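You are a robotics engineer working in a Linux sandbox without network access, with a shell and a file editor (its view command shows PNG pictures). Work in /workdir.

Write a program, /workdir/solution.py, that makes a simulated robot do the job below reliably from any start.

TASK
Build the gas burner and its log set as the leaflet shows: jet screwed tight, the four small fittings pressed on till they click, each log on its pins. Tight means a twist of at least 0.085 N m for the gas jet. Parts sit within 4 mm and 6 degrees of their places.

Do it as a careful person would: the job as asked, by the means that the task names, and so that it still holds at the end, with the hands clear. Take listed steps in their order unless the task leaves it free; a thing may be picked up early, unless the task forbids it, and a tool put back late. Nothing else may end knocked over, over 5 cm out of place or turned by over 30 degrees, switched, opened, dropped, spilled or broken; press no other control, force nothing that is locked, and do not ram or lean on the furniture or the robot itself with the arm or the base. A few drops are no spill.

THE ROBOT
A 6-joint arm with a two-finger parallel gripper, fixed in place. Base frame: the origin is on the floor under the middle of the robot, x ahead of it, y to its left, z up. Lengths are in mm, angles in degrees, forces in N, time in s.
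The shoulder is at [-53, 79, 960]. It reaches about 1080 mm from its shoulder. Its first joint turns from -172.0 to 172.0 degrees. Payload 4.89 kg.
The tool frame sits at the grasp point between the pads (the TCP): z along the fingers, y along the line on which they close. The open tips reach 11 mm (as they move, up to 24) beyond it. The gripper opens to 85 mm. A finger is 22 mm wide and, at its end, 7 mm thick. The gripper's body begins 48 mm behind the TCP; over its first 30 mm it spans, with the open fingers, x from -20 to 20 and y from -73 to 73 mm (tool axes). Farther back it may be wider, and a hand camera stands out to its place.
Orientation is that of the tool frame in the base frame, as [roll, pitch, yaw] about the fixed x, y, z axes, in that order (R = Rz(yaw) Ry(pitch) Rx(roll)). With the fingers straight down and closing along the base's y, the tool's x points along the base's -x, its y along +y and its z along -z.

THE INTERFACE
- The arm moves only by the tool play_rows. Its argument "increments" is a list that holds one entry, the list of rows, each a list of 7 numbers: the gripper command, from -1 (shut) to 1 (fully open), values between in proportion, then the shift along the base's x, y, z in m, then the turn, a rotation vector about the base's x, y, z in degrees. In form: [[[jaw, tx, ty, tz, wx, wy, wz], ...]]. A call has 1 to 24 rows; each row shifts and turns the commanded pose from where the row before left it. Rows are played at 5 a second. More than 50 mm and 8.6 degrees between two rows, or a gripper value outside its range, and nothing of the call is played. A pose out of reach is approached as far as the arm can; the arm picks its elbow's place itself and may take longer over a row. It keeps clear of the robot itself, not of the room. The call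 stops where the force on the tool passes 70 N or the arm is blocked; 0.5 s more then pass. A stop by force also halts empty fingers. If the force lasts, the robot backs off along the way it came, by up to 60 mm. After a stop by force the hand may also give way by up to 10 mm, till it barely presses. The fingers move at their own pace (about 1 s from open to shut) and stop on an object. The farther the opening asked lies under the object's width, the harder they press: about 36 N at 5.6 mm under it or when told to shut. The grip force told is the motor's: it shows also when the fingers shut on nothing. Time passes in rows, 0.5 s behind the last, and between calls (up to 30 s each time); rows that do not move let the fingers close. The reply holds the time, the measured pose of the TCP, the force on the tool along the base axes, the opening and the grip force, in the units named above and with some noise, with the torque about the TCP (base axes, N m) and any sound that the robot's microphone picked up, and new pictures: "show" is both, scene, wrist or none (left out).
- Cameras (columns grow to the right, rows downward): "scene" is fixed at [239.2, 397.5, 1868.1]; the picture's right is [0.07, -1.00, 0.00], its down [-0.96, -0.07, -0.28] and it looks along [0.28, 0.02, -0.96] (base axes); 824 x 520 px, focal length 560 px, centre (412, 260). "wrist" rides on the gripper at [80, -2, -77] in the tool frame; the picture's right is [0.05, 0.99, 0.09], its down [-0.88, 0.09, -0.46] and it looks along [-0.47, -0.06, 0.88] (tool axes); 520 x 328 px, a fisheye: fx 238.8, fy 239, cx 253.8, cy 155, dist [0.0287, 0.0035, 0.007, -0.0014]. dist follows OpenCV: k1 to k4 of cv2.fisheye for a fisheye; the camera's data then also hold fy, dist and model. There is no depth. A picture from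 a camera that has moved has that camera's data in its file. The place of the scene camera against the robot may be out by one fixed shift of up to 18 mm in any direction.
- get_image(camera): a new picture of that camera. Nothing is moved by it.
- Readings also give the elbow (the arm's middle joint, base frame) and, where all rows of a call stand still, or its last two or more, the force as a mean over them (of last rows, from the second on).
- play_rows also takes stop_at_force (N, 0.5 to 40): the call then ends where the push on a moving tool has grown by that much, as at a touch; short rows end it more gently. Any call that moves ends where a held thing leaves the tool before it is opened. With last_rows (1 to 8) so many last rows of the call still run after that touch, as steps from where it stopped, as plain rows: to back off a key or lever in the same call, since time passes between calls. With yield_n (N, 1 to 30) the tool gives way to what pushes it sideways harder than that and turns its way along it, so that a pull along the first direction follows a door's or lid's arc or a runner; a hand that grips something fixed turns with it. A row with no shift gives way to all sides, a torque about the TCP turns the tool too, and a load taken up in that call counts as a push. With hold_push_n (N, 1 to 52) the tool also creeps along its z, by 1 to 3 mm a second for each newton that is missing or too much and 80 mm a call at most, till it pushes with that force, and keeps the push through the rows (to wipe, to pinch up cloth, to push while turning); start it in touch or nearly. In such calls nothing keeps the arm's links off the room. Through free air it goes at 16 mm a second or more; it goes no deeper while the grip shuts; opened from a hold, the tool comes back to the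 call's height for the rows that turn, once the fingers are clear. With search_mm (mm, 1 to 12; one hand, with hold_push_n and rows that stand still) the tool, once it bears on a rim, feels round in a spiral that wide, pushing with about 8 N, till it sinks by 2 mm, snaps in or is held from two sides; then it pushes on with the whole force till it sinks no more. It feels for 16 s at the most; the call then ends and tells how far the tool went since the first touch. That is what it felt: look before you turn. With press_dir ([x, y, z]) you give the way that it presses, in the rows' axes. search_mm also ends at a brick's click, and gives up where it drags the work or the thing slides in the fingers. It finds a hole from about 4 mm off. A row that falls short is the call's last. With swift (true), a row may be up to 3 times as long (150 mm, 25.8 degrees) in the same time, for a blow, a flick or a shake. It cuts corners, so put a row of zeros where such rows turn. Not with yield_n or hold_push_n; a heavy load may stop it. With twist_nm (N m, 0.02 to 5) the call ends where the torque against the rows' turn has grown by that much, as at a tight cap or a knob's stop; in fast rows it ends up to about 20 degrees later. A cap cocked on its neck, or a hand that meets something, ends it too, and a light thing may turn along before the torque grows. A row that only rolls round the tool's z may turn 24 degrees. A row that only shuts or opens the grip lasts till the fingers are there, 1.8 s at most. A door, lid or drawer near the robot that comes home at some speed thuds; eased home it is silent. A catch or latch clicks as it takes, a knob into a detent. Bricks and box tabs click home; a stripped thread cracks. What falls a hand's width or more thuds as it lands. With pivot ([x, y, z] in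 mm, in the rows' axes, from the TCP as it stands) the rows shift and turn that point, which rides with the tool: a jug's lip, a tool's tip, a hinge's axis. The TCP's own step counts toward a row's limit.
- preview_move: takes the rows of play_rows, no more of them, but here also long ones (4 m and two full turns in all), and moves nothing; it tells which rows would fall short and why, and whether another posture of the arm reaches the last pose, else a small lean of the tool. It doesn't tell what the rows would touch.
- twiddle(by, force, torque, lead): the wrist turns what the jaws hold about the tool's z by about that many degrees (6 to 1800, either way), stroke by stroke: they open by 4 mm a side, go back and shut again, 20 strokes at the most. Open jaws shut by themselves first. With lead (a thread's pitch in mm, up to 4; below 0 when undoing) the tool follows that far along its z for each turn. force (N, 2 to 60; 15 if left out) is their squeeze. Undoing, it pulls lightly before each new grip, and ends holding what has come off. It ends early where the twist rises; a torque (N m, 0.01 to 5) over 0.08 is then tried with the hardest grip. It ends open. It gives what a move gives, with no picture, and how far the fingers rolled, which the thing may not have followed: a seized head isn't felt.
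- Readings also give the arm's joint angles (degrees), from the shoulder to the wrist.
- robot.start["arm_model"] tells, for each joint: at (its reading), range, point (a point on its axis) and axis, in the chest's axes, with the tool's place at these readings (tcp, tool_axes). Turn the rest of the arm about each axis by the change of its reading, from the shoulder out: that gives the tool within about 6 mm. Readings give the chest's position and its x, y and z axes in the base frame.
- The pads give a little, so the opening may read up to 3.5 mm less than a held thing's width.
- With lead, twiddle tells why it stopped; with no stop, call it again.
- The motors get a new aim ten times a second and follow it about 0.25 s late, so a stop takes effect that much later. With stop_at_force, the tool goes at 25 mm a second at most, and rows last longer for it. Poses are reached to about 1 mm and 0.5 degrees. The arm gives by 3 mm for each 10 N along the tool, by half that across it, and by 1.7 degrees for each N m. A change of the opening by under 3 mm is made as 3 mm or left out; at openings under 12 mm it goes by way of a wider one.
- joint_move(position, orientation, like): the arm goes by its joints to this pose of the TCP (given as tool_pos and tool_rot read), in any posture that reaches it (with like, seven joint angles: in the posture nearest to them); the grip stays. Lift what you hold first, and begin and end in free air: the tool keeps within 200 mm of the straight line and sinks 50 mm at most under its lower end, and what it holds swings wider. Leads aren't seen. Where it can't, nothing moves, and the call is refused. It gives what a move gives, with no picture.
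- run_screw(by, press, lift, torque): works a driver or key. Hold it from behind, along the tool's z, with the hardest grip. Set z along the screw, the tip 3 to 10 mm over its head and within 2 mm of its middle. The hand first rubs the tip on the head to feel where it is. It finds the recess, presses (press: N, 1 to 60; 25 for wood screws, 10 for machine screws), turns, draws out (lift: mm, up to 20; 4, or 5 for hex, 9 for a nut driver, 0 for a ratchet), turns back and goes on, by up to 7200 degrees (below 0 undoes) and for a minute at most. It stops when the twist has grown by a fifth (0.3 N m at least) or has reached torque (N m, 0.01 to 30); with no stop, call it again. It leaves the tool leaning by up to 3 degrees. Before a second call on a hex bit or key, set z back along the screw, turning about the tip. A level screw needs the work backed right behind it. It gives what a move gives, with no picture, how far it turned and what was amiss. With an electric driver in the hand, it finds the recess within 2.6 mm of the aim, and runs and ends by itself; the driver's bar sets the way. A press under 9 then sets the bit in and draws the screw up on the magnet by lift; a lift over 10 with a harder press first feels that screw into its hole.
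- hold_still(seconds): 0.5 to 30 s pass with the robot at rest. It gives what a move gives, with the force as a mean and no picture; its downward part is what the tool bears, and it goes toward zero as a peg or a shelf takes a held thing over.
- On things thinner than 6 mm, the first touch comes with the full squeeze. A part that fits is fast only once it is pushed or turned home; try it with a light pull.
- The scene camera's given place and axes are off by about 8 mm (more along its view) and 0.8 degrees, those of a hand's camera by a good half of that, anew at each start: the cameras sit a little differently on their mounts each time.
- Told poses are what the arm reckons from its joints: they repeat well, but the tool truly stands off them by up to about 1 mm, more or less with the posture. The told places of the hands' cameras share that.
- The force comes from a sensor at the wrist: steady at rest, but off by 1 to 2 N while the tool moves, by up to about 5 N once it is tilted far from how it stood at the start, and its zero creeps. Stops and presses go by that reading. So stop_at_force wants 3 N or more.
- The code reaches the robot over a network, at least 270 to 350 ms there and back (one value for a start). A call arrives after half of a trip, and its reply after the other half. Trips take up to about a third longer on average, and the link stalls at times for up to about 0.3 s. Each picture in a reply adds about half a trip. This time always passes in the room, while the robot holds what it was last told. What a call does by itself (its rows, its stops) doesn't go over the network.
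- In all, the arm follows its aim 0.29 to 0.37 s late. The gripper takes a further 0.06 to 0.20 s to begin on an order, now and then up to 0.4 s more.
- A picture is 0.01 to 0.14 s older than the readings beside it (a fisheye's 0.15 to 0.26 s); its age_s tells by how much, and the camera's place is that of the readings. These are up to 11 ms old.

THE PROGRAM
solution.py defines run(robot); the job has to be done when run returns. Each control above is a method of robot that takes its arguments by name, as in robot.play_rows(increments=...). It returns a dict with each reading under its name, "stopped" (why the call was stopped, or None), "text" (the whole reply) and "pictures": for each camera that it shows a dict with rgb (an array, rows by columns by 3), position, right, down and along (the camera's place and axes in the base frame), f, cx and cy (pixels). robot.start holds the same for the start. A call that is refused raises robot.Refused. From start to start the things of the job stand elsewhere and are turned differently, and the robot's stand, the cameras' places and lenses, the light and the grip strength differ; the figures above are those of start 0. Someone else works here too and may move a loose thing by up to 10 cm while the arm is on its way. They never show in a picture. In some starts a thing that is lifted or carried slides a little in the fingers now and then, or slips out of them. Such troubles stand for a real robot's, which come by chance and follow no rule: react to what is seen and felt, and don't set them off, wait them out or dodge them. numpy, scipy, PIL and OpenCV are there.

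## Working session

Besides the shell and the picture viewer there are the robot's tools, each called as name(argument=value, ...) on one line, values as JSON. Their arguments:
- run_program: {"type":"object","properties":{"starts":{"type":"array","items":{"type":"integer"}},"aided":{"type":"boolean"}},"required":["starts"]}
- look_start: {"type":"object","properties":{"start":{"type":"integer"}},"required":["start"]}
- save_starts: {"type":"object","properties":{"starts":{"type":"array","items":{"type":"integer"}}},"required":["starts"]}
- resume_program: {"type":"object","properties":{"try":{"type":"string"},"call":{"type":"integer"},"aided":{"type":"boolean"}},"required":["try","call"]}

Start 0 reads:
time_s: 0.0
tool_pos: [187.4, 417.5, 984.6]
tool_rot: [-180.0, 0.0, 180.0]
ft_force: [0.0, 0.0, 0.0]
ft_torque: [0.0, 0.0, 0.0]
width: 85.1
gripper_force: 0.0
joint angles: [55.2, -5.9, 0.0, 119.4, 113.4, 90.0, 55.2]
elbow: [29.0, -31.9, 1382.8]
chest position: [0.1, 0.1, 959.9]
chest axes: [[1.0, 0.0, 0.0], [0.0, 1.0, 0.0], [0.0, 0.0, 1.0]]
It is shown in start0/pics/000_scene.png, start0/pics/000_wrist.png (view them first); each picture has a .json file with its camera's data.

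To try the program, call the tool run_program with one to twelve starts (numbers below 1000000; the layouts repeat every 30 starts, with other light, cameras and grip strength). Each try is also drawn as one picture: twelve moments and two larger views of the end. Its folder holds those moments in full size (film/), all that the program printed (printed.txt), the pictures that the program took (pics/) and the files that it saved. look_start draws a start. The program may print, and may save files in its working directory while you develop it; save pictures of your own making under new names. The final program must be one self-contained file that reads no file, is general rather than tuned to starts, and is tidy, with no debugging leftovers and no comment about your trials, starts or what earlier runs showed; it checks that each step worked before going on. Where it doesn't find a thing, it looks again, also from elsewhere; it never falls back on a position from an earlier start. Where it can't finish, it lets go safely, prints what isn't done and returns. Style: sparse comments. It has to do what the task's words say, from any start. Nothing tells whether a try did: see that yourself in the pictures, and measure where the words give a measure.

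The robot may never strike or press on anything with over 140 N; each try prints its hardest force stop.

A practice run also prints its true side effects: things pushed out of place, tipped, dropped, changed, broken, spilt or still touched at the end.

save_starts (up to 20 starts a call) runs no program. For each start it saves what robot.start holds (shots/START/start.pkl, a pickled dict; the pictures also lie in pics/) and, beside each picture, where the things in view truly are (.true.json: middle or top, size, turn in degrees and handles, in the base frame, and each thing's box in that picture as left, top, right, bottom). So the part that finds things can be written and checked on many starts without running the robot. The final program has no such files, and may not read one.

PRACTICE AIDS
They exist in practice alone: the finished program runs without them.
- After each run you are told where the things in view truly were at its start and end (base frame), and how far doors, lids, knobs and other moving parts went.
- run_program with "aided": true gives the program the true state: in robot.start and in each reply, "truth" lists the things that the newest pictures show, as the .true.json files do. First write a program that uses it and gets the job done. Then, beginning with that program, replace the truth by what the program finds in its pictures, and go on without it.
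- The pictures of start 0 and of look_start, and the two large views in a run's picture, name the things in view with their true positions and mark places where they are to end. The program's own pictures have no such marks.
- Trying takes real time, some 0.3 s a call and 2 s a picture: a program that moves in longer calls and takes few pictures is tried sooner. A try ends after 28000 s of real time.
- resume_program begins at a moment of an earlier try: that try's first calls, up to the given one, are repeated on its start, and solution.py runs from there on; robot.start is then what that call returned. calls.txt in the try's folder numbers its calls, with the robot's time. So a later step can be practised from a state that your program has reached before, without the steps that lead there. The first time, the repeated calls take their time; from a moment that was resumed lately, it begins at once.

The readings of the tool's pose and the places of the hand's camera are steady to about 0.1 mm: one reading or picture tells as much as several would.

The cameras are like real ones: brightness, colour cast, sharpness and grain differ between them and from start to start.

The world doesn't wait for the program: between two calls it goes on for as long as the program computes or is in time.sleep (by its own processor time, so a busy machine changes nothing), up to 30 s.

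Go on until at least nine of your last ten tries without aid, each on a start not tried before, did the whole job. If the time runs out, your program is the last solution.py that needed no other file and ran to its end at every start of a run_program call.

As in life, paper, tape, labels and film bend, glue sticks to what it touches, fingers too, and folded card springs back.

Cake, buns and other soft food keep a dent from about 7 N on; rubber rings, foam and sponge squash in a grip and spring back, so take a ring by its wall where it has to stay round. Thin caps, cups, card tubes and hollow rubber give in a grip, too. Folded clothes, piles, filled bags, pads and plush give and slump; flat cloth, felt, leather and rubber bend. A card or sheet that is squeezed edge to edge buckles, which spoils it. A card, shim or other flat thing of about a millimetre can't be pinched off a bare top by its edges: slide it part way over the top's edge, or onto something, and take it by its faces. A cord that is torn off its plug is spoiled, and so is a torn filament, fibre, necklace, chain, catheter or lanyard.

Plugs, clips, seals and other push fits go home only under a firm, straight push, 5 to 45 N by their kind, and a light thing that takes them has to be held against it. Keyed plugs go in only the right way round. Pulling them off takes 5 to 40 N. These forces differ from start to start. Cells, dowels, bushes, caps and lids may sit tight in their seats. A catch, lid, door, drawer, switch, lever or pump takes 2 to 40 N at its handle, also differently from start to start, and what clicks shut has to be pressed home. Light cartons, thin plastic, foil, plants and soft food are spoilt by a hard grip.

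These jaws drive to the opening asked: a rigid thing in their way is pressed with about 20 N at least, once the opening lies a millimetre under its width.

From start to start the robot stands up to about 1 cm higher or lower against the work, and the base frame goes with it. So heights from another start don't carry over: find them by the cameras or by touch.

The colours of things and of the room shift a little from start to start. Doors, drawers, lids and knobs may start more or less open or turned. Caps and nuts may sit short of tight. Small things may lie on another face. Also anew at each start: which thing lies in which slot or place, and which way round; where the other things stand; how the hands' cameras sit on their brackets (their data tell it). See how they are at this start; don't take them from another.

```bash
cd /workdir; ls -laR . | head -50; cat start0/pics/*.json; nproc; free -g; python3 -c "import cv2, scipy, numpy; print(cv2.__version__, scipy.__version__, numpy.__version__)"
```

```text
.:
total 16
drwxr-xr-x  4 agent agent 4096 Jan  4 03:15 .
drwxr-xr-x 22 root  root  4096 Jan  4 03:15 ..
drwxr-xr-x  2 agent agent 4096 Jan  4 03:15 pics
drwxr-xr-x  3 agent agent 4096 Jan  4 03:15 start0

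./pics:
total 8
drwxr-xr-x 2 agent agent 4096 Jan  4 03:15 .
drwxr-xr-x 4 agent agent 4096 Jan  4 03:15 ..

./start0:
total 12
drwxr-xr-x 3 agent agent 4096 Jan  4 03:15 .
drwxr-xr-x 4 agent agent 4096 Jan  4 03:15 ..
drwxr-xr-x 2 agent agent 4096 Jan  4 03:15 pics

./start0/pics:
total 872
drwxr-xr-x 2 agent agent   4096 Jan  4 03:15 .
drwxr-xr-x 3 agent agent   4096 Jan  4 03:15 ..
-rw-r--r-- 1 agent agent    196 Jan  1  1970 000_scene.json
-rw-r--r-- 1 agent agent 635555 Jan  1  1970 000_scene.png
-rw-r--r-- 1 agent agent    272 Jan  1  1970 000_wrist.json
-rw-r--r-- 1 agent agent 236579 Jan  1  1970 000_wrist.png
{"position": [239.2, 397.5, 1868.1], "right": [0.0712, -0.9975, 0.0], "down": [-0.9581, -0.0684, -0.2783], "along": [0.2776, 0.0198, -0.9605], "f": 560.0, "cx": 412.0, "cy": 260.0, "age_s": 0.033}{"position": [107.7, 415.8, 1063.1], "right": [-0.0497, 0.9943, -0.0942], "down": [0.8824, 0.088, 0.4622], "along": [0.4679, -0.0601, -0.8817], "f": 238.8, "cx": 253.8, "cy": 155.0, "fy": 239.0, "dist": [0.0287, 0.0035, 0.007, -0.0014], "model": "fisheye", "age_s": 0.193}2
               total        used        free      shared  buff/cache   available
Mem:               3           0           3           0           0           3
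Swap:              0           0           0
4.12.0 1.16.1 2.3.5
```

View /workdir/start0/pics/000_scene.png

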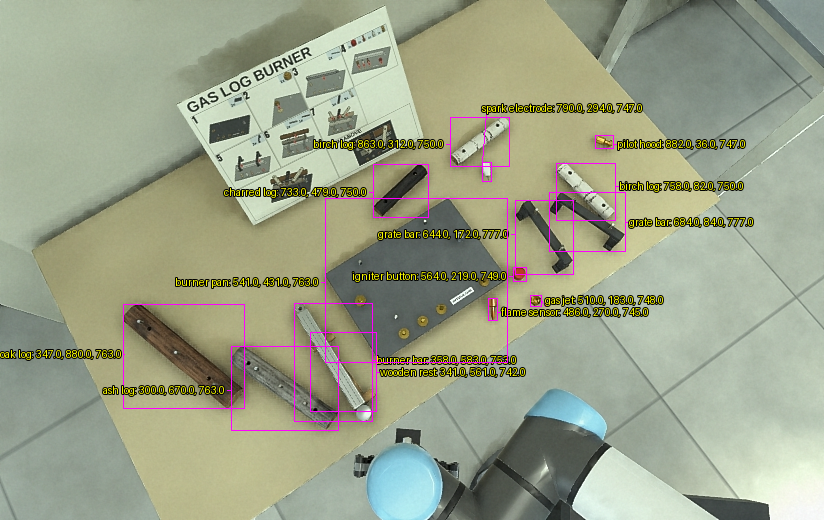

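View /workdir/start0/pics/000_wrist.png

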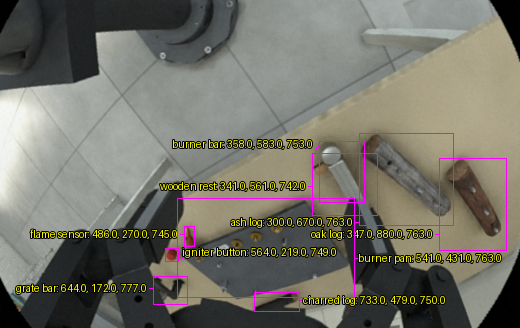

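save_starts(starts=[0,1,2,3,4,5,6,7,8,9,10,11,12,13,14,15,16,17,18,19])

```text
shots/0: start.pkl, pics/000_scene.true.json, pics/000_wrist.true.json
shots/1: start.pkl, pics/000_scene.true.json, pics/000_wrist.true.json
shots/2: start.pkl, pics/000_scene.true.json, pics/000_wrist.true.json
shots/3: start.pkl, 
shots/4: start.pkl, pics/000_scene.true.json, pics/000_wrist.true.json
shots/5: start.pkl, pics/000_scene.true.json, pics/000_wrist.true.json
shots/6: start.pkl, pics/000_scene.true.json, pics/000_wrist.true.json
shots/7: start.pkl, pics/000_scene.true.json, pics/000_wrist.true.json
shots/8: start.pkl, pics/000_scene.true.json, pics/000_wrist.true.json
shots/9: start.pkl, pics/000_scene.true.json, pics/000_wrist.true.json
shots/10: start.pkl, pics/000_scene.true.json, pics/000_wrist.true.json
shots/11: start.pkl, pics/000_scene.true.json, pics/000_wrist.true.json
shots/12: start.pkl, pics/000_scene.true.json, pics/000_wrist.true.json
shots/13: start.pkl, pics/000_scene.true.json, pics/000_wrist.true.json
shots/14: start.pkl, pics/000_scene.true.json, pics/000_wrist.true.json
shots/15: start.pkl, pics/000_scene.true.json, pics/000_wrist.true.json
shots/16: start.pkl, pics/000_scene.true.json, pics/000_wrist.true.json
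shots/17: start.pkl, pics/000_scene.true.json, pics/000_wrist.true.json
shots/18: start.pkl, pics/000_scene.true.json, pics/000_wrist.true.json
shots/19: start.pkl, pics/000_scene.true.json, pics/000_wrist.true.json
```

look_start(start=1)

```text
time_s: 0.0
tool_pos: [608.1, 95.9, 1061.4]
tool_rot: [180.0, -0.1, 180.0]
ft_force: [0.0, 0.0, 0.0]
ft_torque: [0.0, 0.0, 0.0]
width: 85.1
gripper_force: 0.1
joint angles: [-4.0, 7.6, 0.0, 93.8, 101.3, 90.0, -4.0]
elbow: [117.0, 3.1, 1381.0]
chest position: [-0.1, 0.0, 960.0]
chest axes: [[1.0, 0.0003, 0.0], [-0.0003, 1.0, 0.0], [0.0, 0.0, 1.0]]
pictures: runs/002_start1/pics/000_scene.png, runs/002_start1/pics/000_wrist.png
```

```bash
cd /workdir; ls -R shots/0 shots/3; cat shots/0/pics/000_scene.true.json; echo; python3 -c "
import pickle
s=pickle.load(open('shots/0/start.pkl','rb'))
for k,v in s.items():
    if k=='pictures':
        for c,p in v.items(): print(c,{a:(b if a!='rgb' else b.shape) for a,b in p.items()})
    else: print(k,v)
"
```

```text
shots/0:
pics
start.pkl

shots/0/pics:
000_scene.json
000_scene.png
000_scene.true.json
000_wrist.json
000_wrist.png
000_wrist.true.json

shots/3:
pics
start.pkl

shots/3/pics:
000_scene.json
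000_scene.png
000_wrist.json
000_wrist.png
{"time_s": 0.0, "things": [{"name": "burner bar", "centre": [358.0, 583.0, 753.0], "size": [268.0, 29.0, 22.0], "yaw": 38.0, "tilt": 0, "foot_top_z": [742.0, 764.0], "box": [294, 303, 372, 421]}, {"name": "grate bar", "centre": [644.0, 172.0, 777.0], "size": [32.0, 154.0, 78.0], "yaw": -55.0, "tilt": 0, "foot_top_z": [738.0, 816.0], "box": [515, 200, 573, 274]}, {"name": "grate bar", "centre": [684.0, 84.0, 777.0], "size": [32.0, 154.0, 78.0], "yaw": 147.0, "tilt": 0, "foot_top_z": [738.0, 816.0], "box": [549, 192, 625, 251]}, {"name": "oak log", "centre": [347.0, 880.0, 763.0], "size": [280.0, 46.0, 49.0], "yaw": 57.0, "tilt": 0, "foot_top_z": [738.0, 787.0], "box": [123, 304, 244, 408]}, {"name": "ash log", "centre": [300.0, 670.0, 763.0], "size": [230.0, 40.0, 49.0], "yaw": -119.0, "tilt": 0, "foot_top_z": [738.0, 787.0], "box": [231, 346, 338, 430]}, {"name": "birch log", "centre": [758.0, 82.0, 750.0], "size": [149.0, 29.0, 24.0], "yaw": -135.0, "tilt": 0, "foot_top_z": [738.0, 762.0], "box": [556, 163, 615, 220]}, {"name": "charred log", "centre": [733.0, 479.0, 750.0], "size": [140.0, 29.0, 24.0], "yaw": 140.0, "tilt": 0, "foot_top_z": [738.0, 762.0], "box": [373, 164, 428, 217]}, {"name": "birch log", "centre": [863.0, 312.0, 750.0], "size": [149.0, 29.0, 24.0], "yaw": -46.0, "tilt": 0, "foot_top_z": [738.0, 762.0], "box": [450, 117, 509, 166]}, {"name": "gas jet", "centre": [510.0, 183.0, 748.0], "size": [18.0, 21.0, 19.0], "yaw": 144.0, "tilt": 0, "foot_top_z": [738.0, 757.0], "box": [530, 295, 541, 306]}, {"name": "pilot hood", "centre": [882.0, 36.0, 747.0], "size": [18.0, 18.0, 36.0], "yaw": 69.0, "tilt": 89, "foot_top_z": [738.0, 756.0], "box": [595, 135, 613, 148]}, {"name": "spark electrode", "centre": [790.0, 294.0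, 747.0], "size": [17.0, 17.0, 40.0], "yaw": -168.0, "tilt": 90, "foot_top_z": [738.0, 755.0], "box": [482, 162, 491, 181]}, {"name": "flame sensor", "centre": [486.0, 270.0, 745.0], "size": [17.0, 17.0, 44.0], "yaw": -173.0, "tilt": 101, "foot_top_z": [733.0, 758.0], "box": [488, 298, 497, 320]}, {"name": "igniter button", "centre": [564.0, 219.0, 749.0], "size": [24.0, 24.0, 21.0], "yaw": -146.0, "tilt": 0, "foot_top_z": [738.0, 759.0], "box": [513, 267, 526, 281]}, {"name": "wooden rest", "centre": [341.0, 561.0, 742.0], "size": [50.0, 156.0, 8.0], "yaw": -49.0, "tilt": 0, "foot_top_z": [738.0, 746.0], "box": [310, 332, 376, 411]}, {"name": "burner pan", "centre": [541.0, 431.0, 763.0], "size": [310.0, 215.0, 50.0], "yaw": -52.0, "tilt": 0, "foot_top_z": [738.0, 788.0], "box": [325, 198, 507, 362]}]}
stopped None
text time_s: 0.0
tool_pos: [187.4, 417.5, 984.6]
tool_rot: [-180.0, 0.0, 180.0]
ft_force: [0.0, 0.0, 0.0]
ft_torque: [0.0, 0.0, 0.0]
width: 85.1
gripper_force: 0.0
joint angles: [55.2, -5.9, 0.0, 119.4, 113.4, 90.0, 55.2]
elbow: [29.0, -31.9, 1382.8]
chest position: [0.1, 0.1, 959.9]
chest axes: [[1.0, 0.0, 0.0], [0.0, 1.0, 0.0], [0.0, 0.0, 1.0]]
time_s 0.0
tool_pos [187.4, 417.5, 984.6]
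tool_rot [-180.0, 0.0, 180.0]
ft_force [0.0, 0.0, 0.0]
ft_torque [0.0, 0.0, 0.0]
width 85.1
gripper_force 0.0
joint angles [55.2, -5.9, 0.0, 119.4, 113.4, 90.0, 55.2]
elbow [29.0, -31.9, 1382.8]
chest position [0.1, 0.1, 959.9]
chest axes [[1.0, 0.0, 0.0], [0.0, 1.0, 0.0], [0.0, 0.0, 1.0]]
scene {'position': array([ 239.2,  397.5, 1868.1]), 'right': array([ 0.0712, -0.9975,  0.    ]), 'down': array([-0.9581, -0.0684, -0.2783]), 'along': array([ 0.2776,  0.0198, -0.9605]), 'f': 560.0, 'cx': 412.0, 'cy': 260.0, 'age_s': 0.033, 'rgb': (520, 824, 3)}
wrist {'position': array([ 107.7,  415.8, 1063.1]), 'right': array([-0.0497,  0.9943, -0.0942]), 'down': array([0.8824, 0.088 , 0.4622]), 'along': array([ 0.4679, -0.0601, -0.8817]), 'f': 238.8, 'cx': 253.8, 'cy': 155.0, 'fy': 239.0, 'dist': array([ 0.0287,  0.0035,  0.007 , -0.0014]), 'model': 'fisheye', 'age_s': 0.193, 'rgb': (328, 520, 3)}
arm_model {'at': [55.19, -5.91, 0.0, 119.38, 113.44, 90.02, 55.17], 'range': [[-170.0, 170.0], [-95.0, 112.0], [0.0, 0.0], [2.0, 164.0], [-66.0, 273.0], [-170.0, 170.0], [-175.0, 175.0]], 'point': [[60.0, 0.0, 0.0], [-53.3, 78.8, 0.0], [-53.3, 78.8, 0.0], [29.3, -31.9, 422.7], [234.5, 263.3, 266.6], [130.3, 335.8, 266.6], [187.3, 417.8, 166.6]], 'axis': [[0.0, 0.0, 1.0], [-0.821, 0.5709, 0.0], [0.0, 0.0, 0.0], [-0.821, 0.5709, 0.0], [0.821, -0.5709, 0.0], [-0.5709, -0.821, 0.0005], [-0.0001, -0.0006, -1.0]], 'slides': [False, False, False, False, False, False, False], 'tcp': [187.3, 417.8, 24.5], 'tool_axes': [[-1.0, -0.0004, 0.0001], [-0.0004, 1.0, -0.0006], [-0.0001, -0.0006, -1.0]]}
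```

View /workdir/runs/002_start1/pics/000_scene.png

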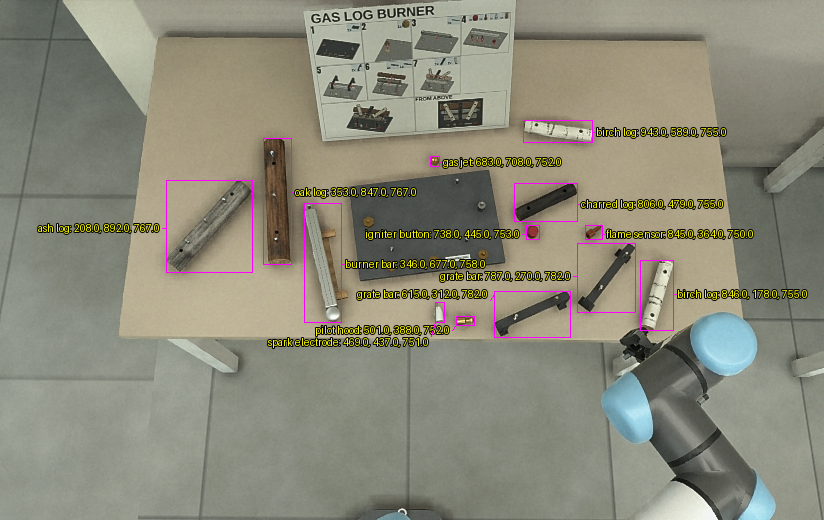

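save_starts(starts=[20,21,22,23,24,25,26,27,28,29])

```text
shots/20: start.pkl, pics/000_scene.true.json, pics/000_wrist.true.json
shots/21: start.pkl, pics/000_scene.true.json, pics/000_wrist.true.json
shots/22: start.pkl, pics/000_scene.true.json, pics/000_wrist.true.json
shots/23: start.pkl, pics/000_scene.true.json, pics/000_wrist.true.json
shots/24: start.pkl, pics/000_scene.true.json, pics/000_wrist.true.json
shots/25: start.pkl, pics/000_scene.true.json, pics/000_wrist.true.json
shots/26: start.pkl, pics/000_scene.true.json, pics/000_wrist.true.json
shots/27: start.pkl, pics/000_scene.true.json, pics/000_wrist.true.json
shots/28: start.pkl, pics/000_scene.true.json, pics/000_wrist.true.json
shots/29: start.pkl, pics/000_scene.true.json, pics/000_wrist.true.json
```

```bash
cd /workdir; mkdir -p dev; cat > dev/mont.py <<'E'
import pickle,cv2,numpy as np,json,os
for g in range(5):
    ims=[]
    for i in range(g*6,g*6+6):
        s=pickle.load(open(f'shots/{i}/start.pkl','rb'))
        im=s['pictures']['scene']['rgb'][:,:,::-1].copy()
        im=cv2.resize(im,(824,520))
        cv2.putText(im,str(i),(10,30),0,1,(0,0,255),2)
        ims.append(im)
    cv2.imwrite(f'dev/m{g}.png',np.vstack([np.hstack(ims[k:k+2]) for k in (0,2,4)]))
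for i in range(30):
    s=pickle.load(open(f'shots/{i}/start.pkl','rb'))
    p=s['pictures']['scene'];w=s['pictures']['wrist']
    f=f'shots/{i}/pics/000_scene.true.json'
    pan=[t for t in json.load(open(f))['things'] if t['name']=='burner pan'] if os.path.exists(f) else None
    print(i,s['tool_pos'],s['tool_rot'],p['position'],p['along'],p['f'],p['rgb'].shape,w['rgb'].shape,w['f'],pan and (pan[0]['centre'],pan[0]['yaw']), s['arm_model']['point'][0], s['chest position'])
E
python3 dev/mont.py
```

```text
0 [187.4, 417.5, 984.6] [-180.0, 0.0, 180.0] [ 239.2  397.5 1868.1] [ 0.2776  0.0198 -0.9605] 560.0 (520, 824, 3) (328, 520, 3) 238.8 ([541.0, 431.0, 763.0], -52.0) [60.0, 0.0, 0.0] [0.1, 0.1, 959.9]
1 [608.1, 95.9, 1061.4] [180.0, -0.1, 180.0] [ 226.8  208.6 2190. ] [ 0.1867  0.2312 -0.9548] 714.3 (520, 824, 3) (328, 520, 3) 227.6 [] [60.0, 0.0, 0.0] [-0.1, 0.0, 960.0]
2 [206.2, -406.0, 1010.8] [180.0, 0.0, 179.9] [ 194.2 -291.2 1919.9] [ 0.2623 -0.0943 -0.9604] 686.6 (520, 824, 3) (328, 520, 3) 249.6 ([506.0, -397.0, 756.0], -133.0) [60.0, 0.0, 0.0] [0.1, 0.1, 959.9]
3 [193.3, 540.6, 1068.9] [179.9, 0.0, -180.0] [ 492.3  125.2 1854.9] [ 0.0975  0.2704 -0.9578] 526.0 (520, 824, 3) (328, 520, 3) 225.4 None [60.0, 0.0, 0.0] [-0.1, 0.0, 959.9]
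4 [225.9, 372.4, 1022.7] [-180.0, 0.0, 180.0] [ 521.9  278.9 1890.2] [-0.0184  0.2232 -0.9746] 435.8 (520, 824, 3) (328, 520, 3) 252.0 ([432.0, 622.0, 758.0], -30.0) [60.0, 0.0, 0.0] [0.1, 0.0, 960.0]
5 [578.8, -212.8, 1071.7] [180.0, 0.0, -180.0] [ 258.7 -190.3 1831.7] [ 0.2418  0.007  -0.9703] 467.3 (520, 824, 3) (328, 520, 3) 252.7 ([576.0, -167.0, 771.0], -126.0) [60.0, 0.0, 0.0] [-0.1, 0.1, 960.0]
6 [440.9, 440.7, 978.9] [180.0, 0.0, -179.9] [ 450.4   62.5 2224.3] [ 0.0521  0.251  -0.9666] 714.3 (520, 824, 3) (328, 520, 3) 265.2 ([510.0, 532.0, 758.0], -39.0) [60.0, 0.0, 0.0] [0.1, -0.0, 960.1]
7 [307.4, 459.0, 1086.2] [-180.0, 0.1, -180.0] [ 288.6  381.5 1904.3] [ 0.0427  0.1244 -0.9913] 570.4 (520, 824, 3) (328, 520, 3) 263.5 ([388.0, 612.0, 768.0], -43.0) [60.0, 0.0, 0.0] [0.0, 0.1, 960.0]
8 [505.5, 242.2, 982.8] [-180.0, 0.0, -180.0] [ 163.4  209.8 2212.3] [ 0.126   0.2135 -0.9688] 714.3 (520, 824, 3) (328, 520, 3) 244.5 [] [60.0, 0.0, 0.0] [0.3, 0.1, 959.9]
9 [434.2, -423.2, 1015.8] [180.0, 0.0, 180.0] [ 868.5  259.8 1637.8] [-0.3463 -0.4804 -0.8058] 453.4 (520, 824, 3) (328, 520, 3) 225.8 ([445.0, -361.0, 773.0], -139.0) [60.0, 0.0, 0.0] [-0.1, 0.1, 960.1]
10 [206.4, 396.6, 1025.2] [180.0, 0.0, 180.0] [ 256.3  348.7 1859.4] [ 0.2143  0.2801 -0.9357] 714.3 (520, 824, 3) (328, 520, 3) 252.2 [] [60.0, 0.0, 0.0] [0.1, 0.1, 960.0]
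11 [590.2, 46.2, 1026.0] [-180.0, -0.1, -180.0] [ 461.7  -26.4 1894.3] [ 0.0706  0.1366 -0.9881] 394.3 (520, 824, 3) (328, 520, 3) 254.4 ([648.0, 193.0, 756.0], -127.0) [60.0, 0.0, 0.0] [0.1, 0.0, 959.9]
12 [463.8, 346.0, 1023.2] [180.0, -0.1, -180.0] [-526.   854.6 1705.4] [ 0.7446 -0.1772 -0.6436] 714.3 (520, 824, 3) (328, 520, 3) 232.0 ([515.0, 520.0, 763.0], -42.0) [60.0, 0.0, 0.0] [0.1, 0.2, 960.2]
13 [526.2, 193.4, 1070.2] [180.0, 0.0, 180.0] [ 218.1  437.9 1894.4] [ 0.2422  0.0788 -0.967 ] 714.3 (520, 824, 3) (328, 520, 3) 264.3 ([521.0, 468.0, 756.0], -51.0) [60.0, 0.0, 0.0] [-0.1, 0.0, 960.0]
14 [311.1, 340.6, 987.8] [-180.0, 0.0, 179.9] [ 272.6  326.3 1855.1] [ 0.2109  0.2065 -0.9555] 605.6 (520, 824, 3) (328, 520, 3) 248.2 ([487.0, 533.0, 764.0], -47.0) [60.0, 0.0, 0.0] [0.1, 0.0, 960.0]
15 [473.6, -167.2, 1073.0] [-179.9, -0.1, -180.0] [ 198.4 -234.9 2231.7] [ 0.3213  0.0461 -0.9458] 714.3 (520, 824, 3) (328, 520, 3) 256.1 ([713.0, -137.0, 774.0], -106.0) [60.0, 0.0, 0.0] [0.2, -0.0, 960.0]
16 [486.1, 302.6, 987.9] [180.0, 0.0, 180.0] [ 199.9  658.4 1838.8] [ 0.2277 -0.1153 -0.9669] 449.5 (520, 824, 3) (328, 520, 3) 225.1 ([535.0, 530.0, 769.0], -59.0) [60.0, 0.0, 0.0] [-0.1, 0.1, 960.0]
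17 [544.1, 165.0, 990.6] [-180.0, 0.0, 179.9] [ 138.2  461.2 1809.5] [ 0.2667  0.019  -0.9636] 460.7 (520, 824, 3) (328, 520, 3) 244.0 ([483.0, 487.0, 759.0], -37.0) [60.0, 0.0, 0.0] [-0.1, 0.2, 960.0]
18 [224.1, 510.2, 995.1] [-179.9, 0.0, -180.0] [ 559.7  168.5 1815.4] [-0.078   0.3596 -0.9298] 584.8 (520, 824, 3) (328, 520, 3) 237.8 ([404.0, 602.0, 759.0], -36.0) [60.0, 0.0, 0.0] [-0.0, 0.1, 960.1]
19 [53.9, 485.8, 1000.6] [-180.0, 0.0, -180.0] [ 363.2  203.3 1802.2] [ 0.047   0.3462 -0.937 ] 558.9 (520, 824, 3) (328, 520, 3) 243.3 [] [60.0, 0.0, 0.0] [0.0, -0.0, 959.9]
20 [560.8, -0.7, 1094.7] [-179.9, 0.0, -180.0] [ 523.   264.4 1895.7] [ 0.0608  0.2319 -0.9708] 630.0 (520, 824, 3) (328, 520, 3) 240.1 [] [60.0, 0.0, 0.0] [0.0, 0.1, 960.1]
21 [302.3, 532.9, 993.3] [180.0, 0.0, -179.9] [ 328.8  362.5 1882.6] [ 0.2134  0.1186 -0.9697] 661.9 (520, 824, 3) (328, 520, 3) 241.1 ([560.0, 458.0, 756.0], -59.0) [60.0, 0.0, 0.0] [0.1, -0.1, 959.9]
22 [547.9, 116.2, 1003.9] [-180.0, 0.0, -180.0] [-217.9  724.9 1495.6] [ 0.6542 -0.2885 -0.6992] 567.0 (520, 824, 3) (328, 520, 3) 249.0 ([556.0, 451.0, 766.0], -57.0) [60.0, 0.0, 0.0] [0.0, -0.0, 960.0]
23 [558.3, 51.5, 1038.2] [-179.9, 0.0, 180.0] [ 457.   162.4 1881.9] [ 0.0188  0.2637 -0.9644] 588.2 (520, 824, 3) (328, 520, 3) 225.2 [] [60.0, 0.0, 0.0] [-0.0, 0.2, 960.1]
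24 [227.3, 398.1, 1048.5] [-180.0, 0.0, 180.0] [ 248.3  371.1 1881.6] [ 0.1538  0.2263 -0.9618] 616.4 (520, 824, 3) (328, 520, 3) 228.5 [] [60.0, 0.0, 0.0] [-0.1, -0.1, 960.1]
25 [89.8, 453.1, 1017.7] [179.9, 0.0, -179.9] [ 245.5  366.8 1918.7] [ 0.2056  0.1243 -0.9707] 602.3 (520, 824, 3) (328, 520, 3) 242.4 [] [60.0, 0.0, 0.0] [-0.1, -0.2, 960.2]
26 [41.4, 567.6, 1052.4] [-180.0, 0.0, 180.0] [ 349.5  380.6 1916.6] [ 0.094   0.2179 -0.9714] 624.3 (520, 824, 3) (328, 520, 3) 260.0 [] [60.0, 0.0, 0.0] [0.1, 0.0, 960.0]
27 [0.8, 632.5, 1050.0] [-180.0, 0.0, 180.0] [ 421.7  203.  1851. ] [ 0.0605  0.2894 -0.9553] 541.2 (520, 824, 3) (328, 520, 3) 228.2 [] [60.0, 0.0, 0.0] [0.0, -0.1, 960.0]
28 [605.6, 97.5, 1047.9] [-180.0, 0.0, -180.0] [ 319.4  391.2 1863.3] [ 0.1634  0.1456 -0.9757] 616.4 (520, 824, 3) (328, 520, 3) 223.4 [] [60.0, 0.0, 0.0] [-0.0, -0.3, 960.1]
29 [-83.4, 461.5, 992.1] [-180.0, 0.5, -179.8] [ 140.2  340.7 1902.3] [ 0.2143  0.2134 -0.9532] 676.9 (520, 824, 3) (328, 520, 3) 224.1 [] [60.0, 0.0, 0.0] [0.1, -0.0, 960.1]
```

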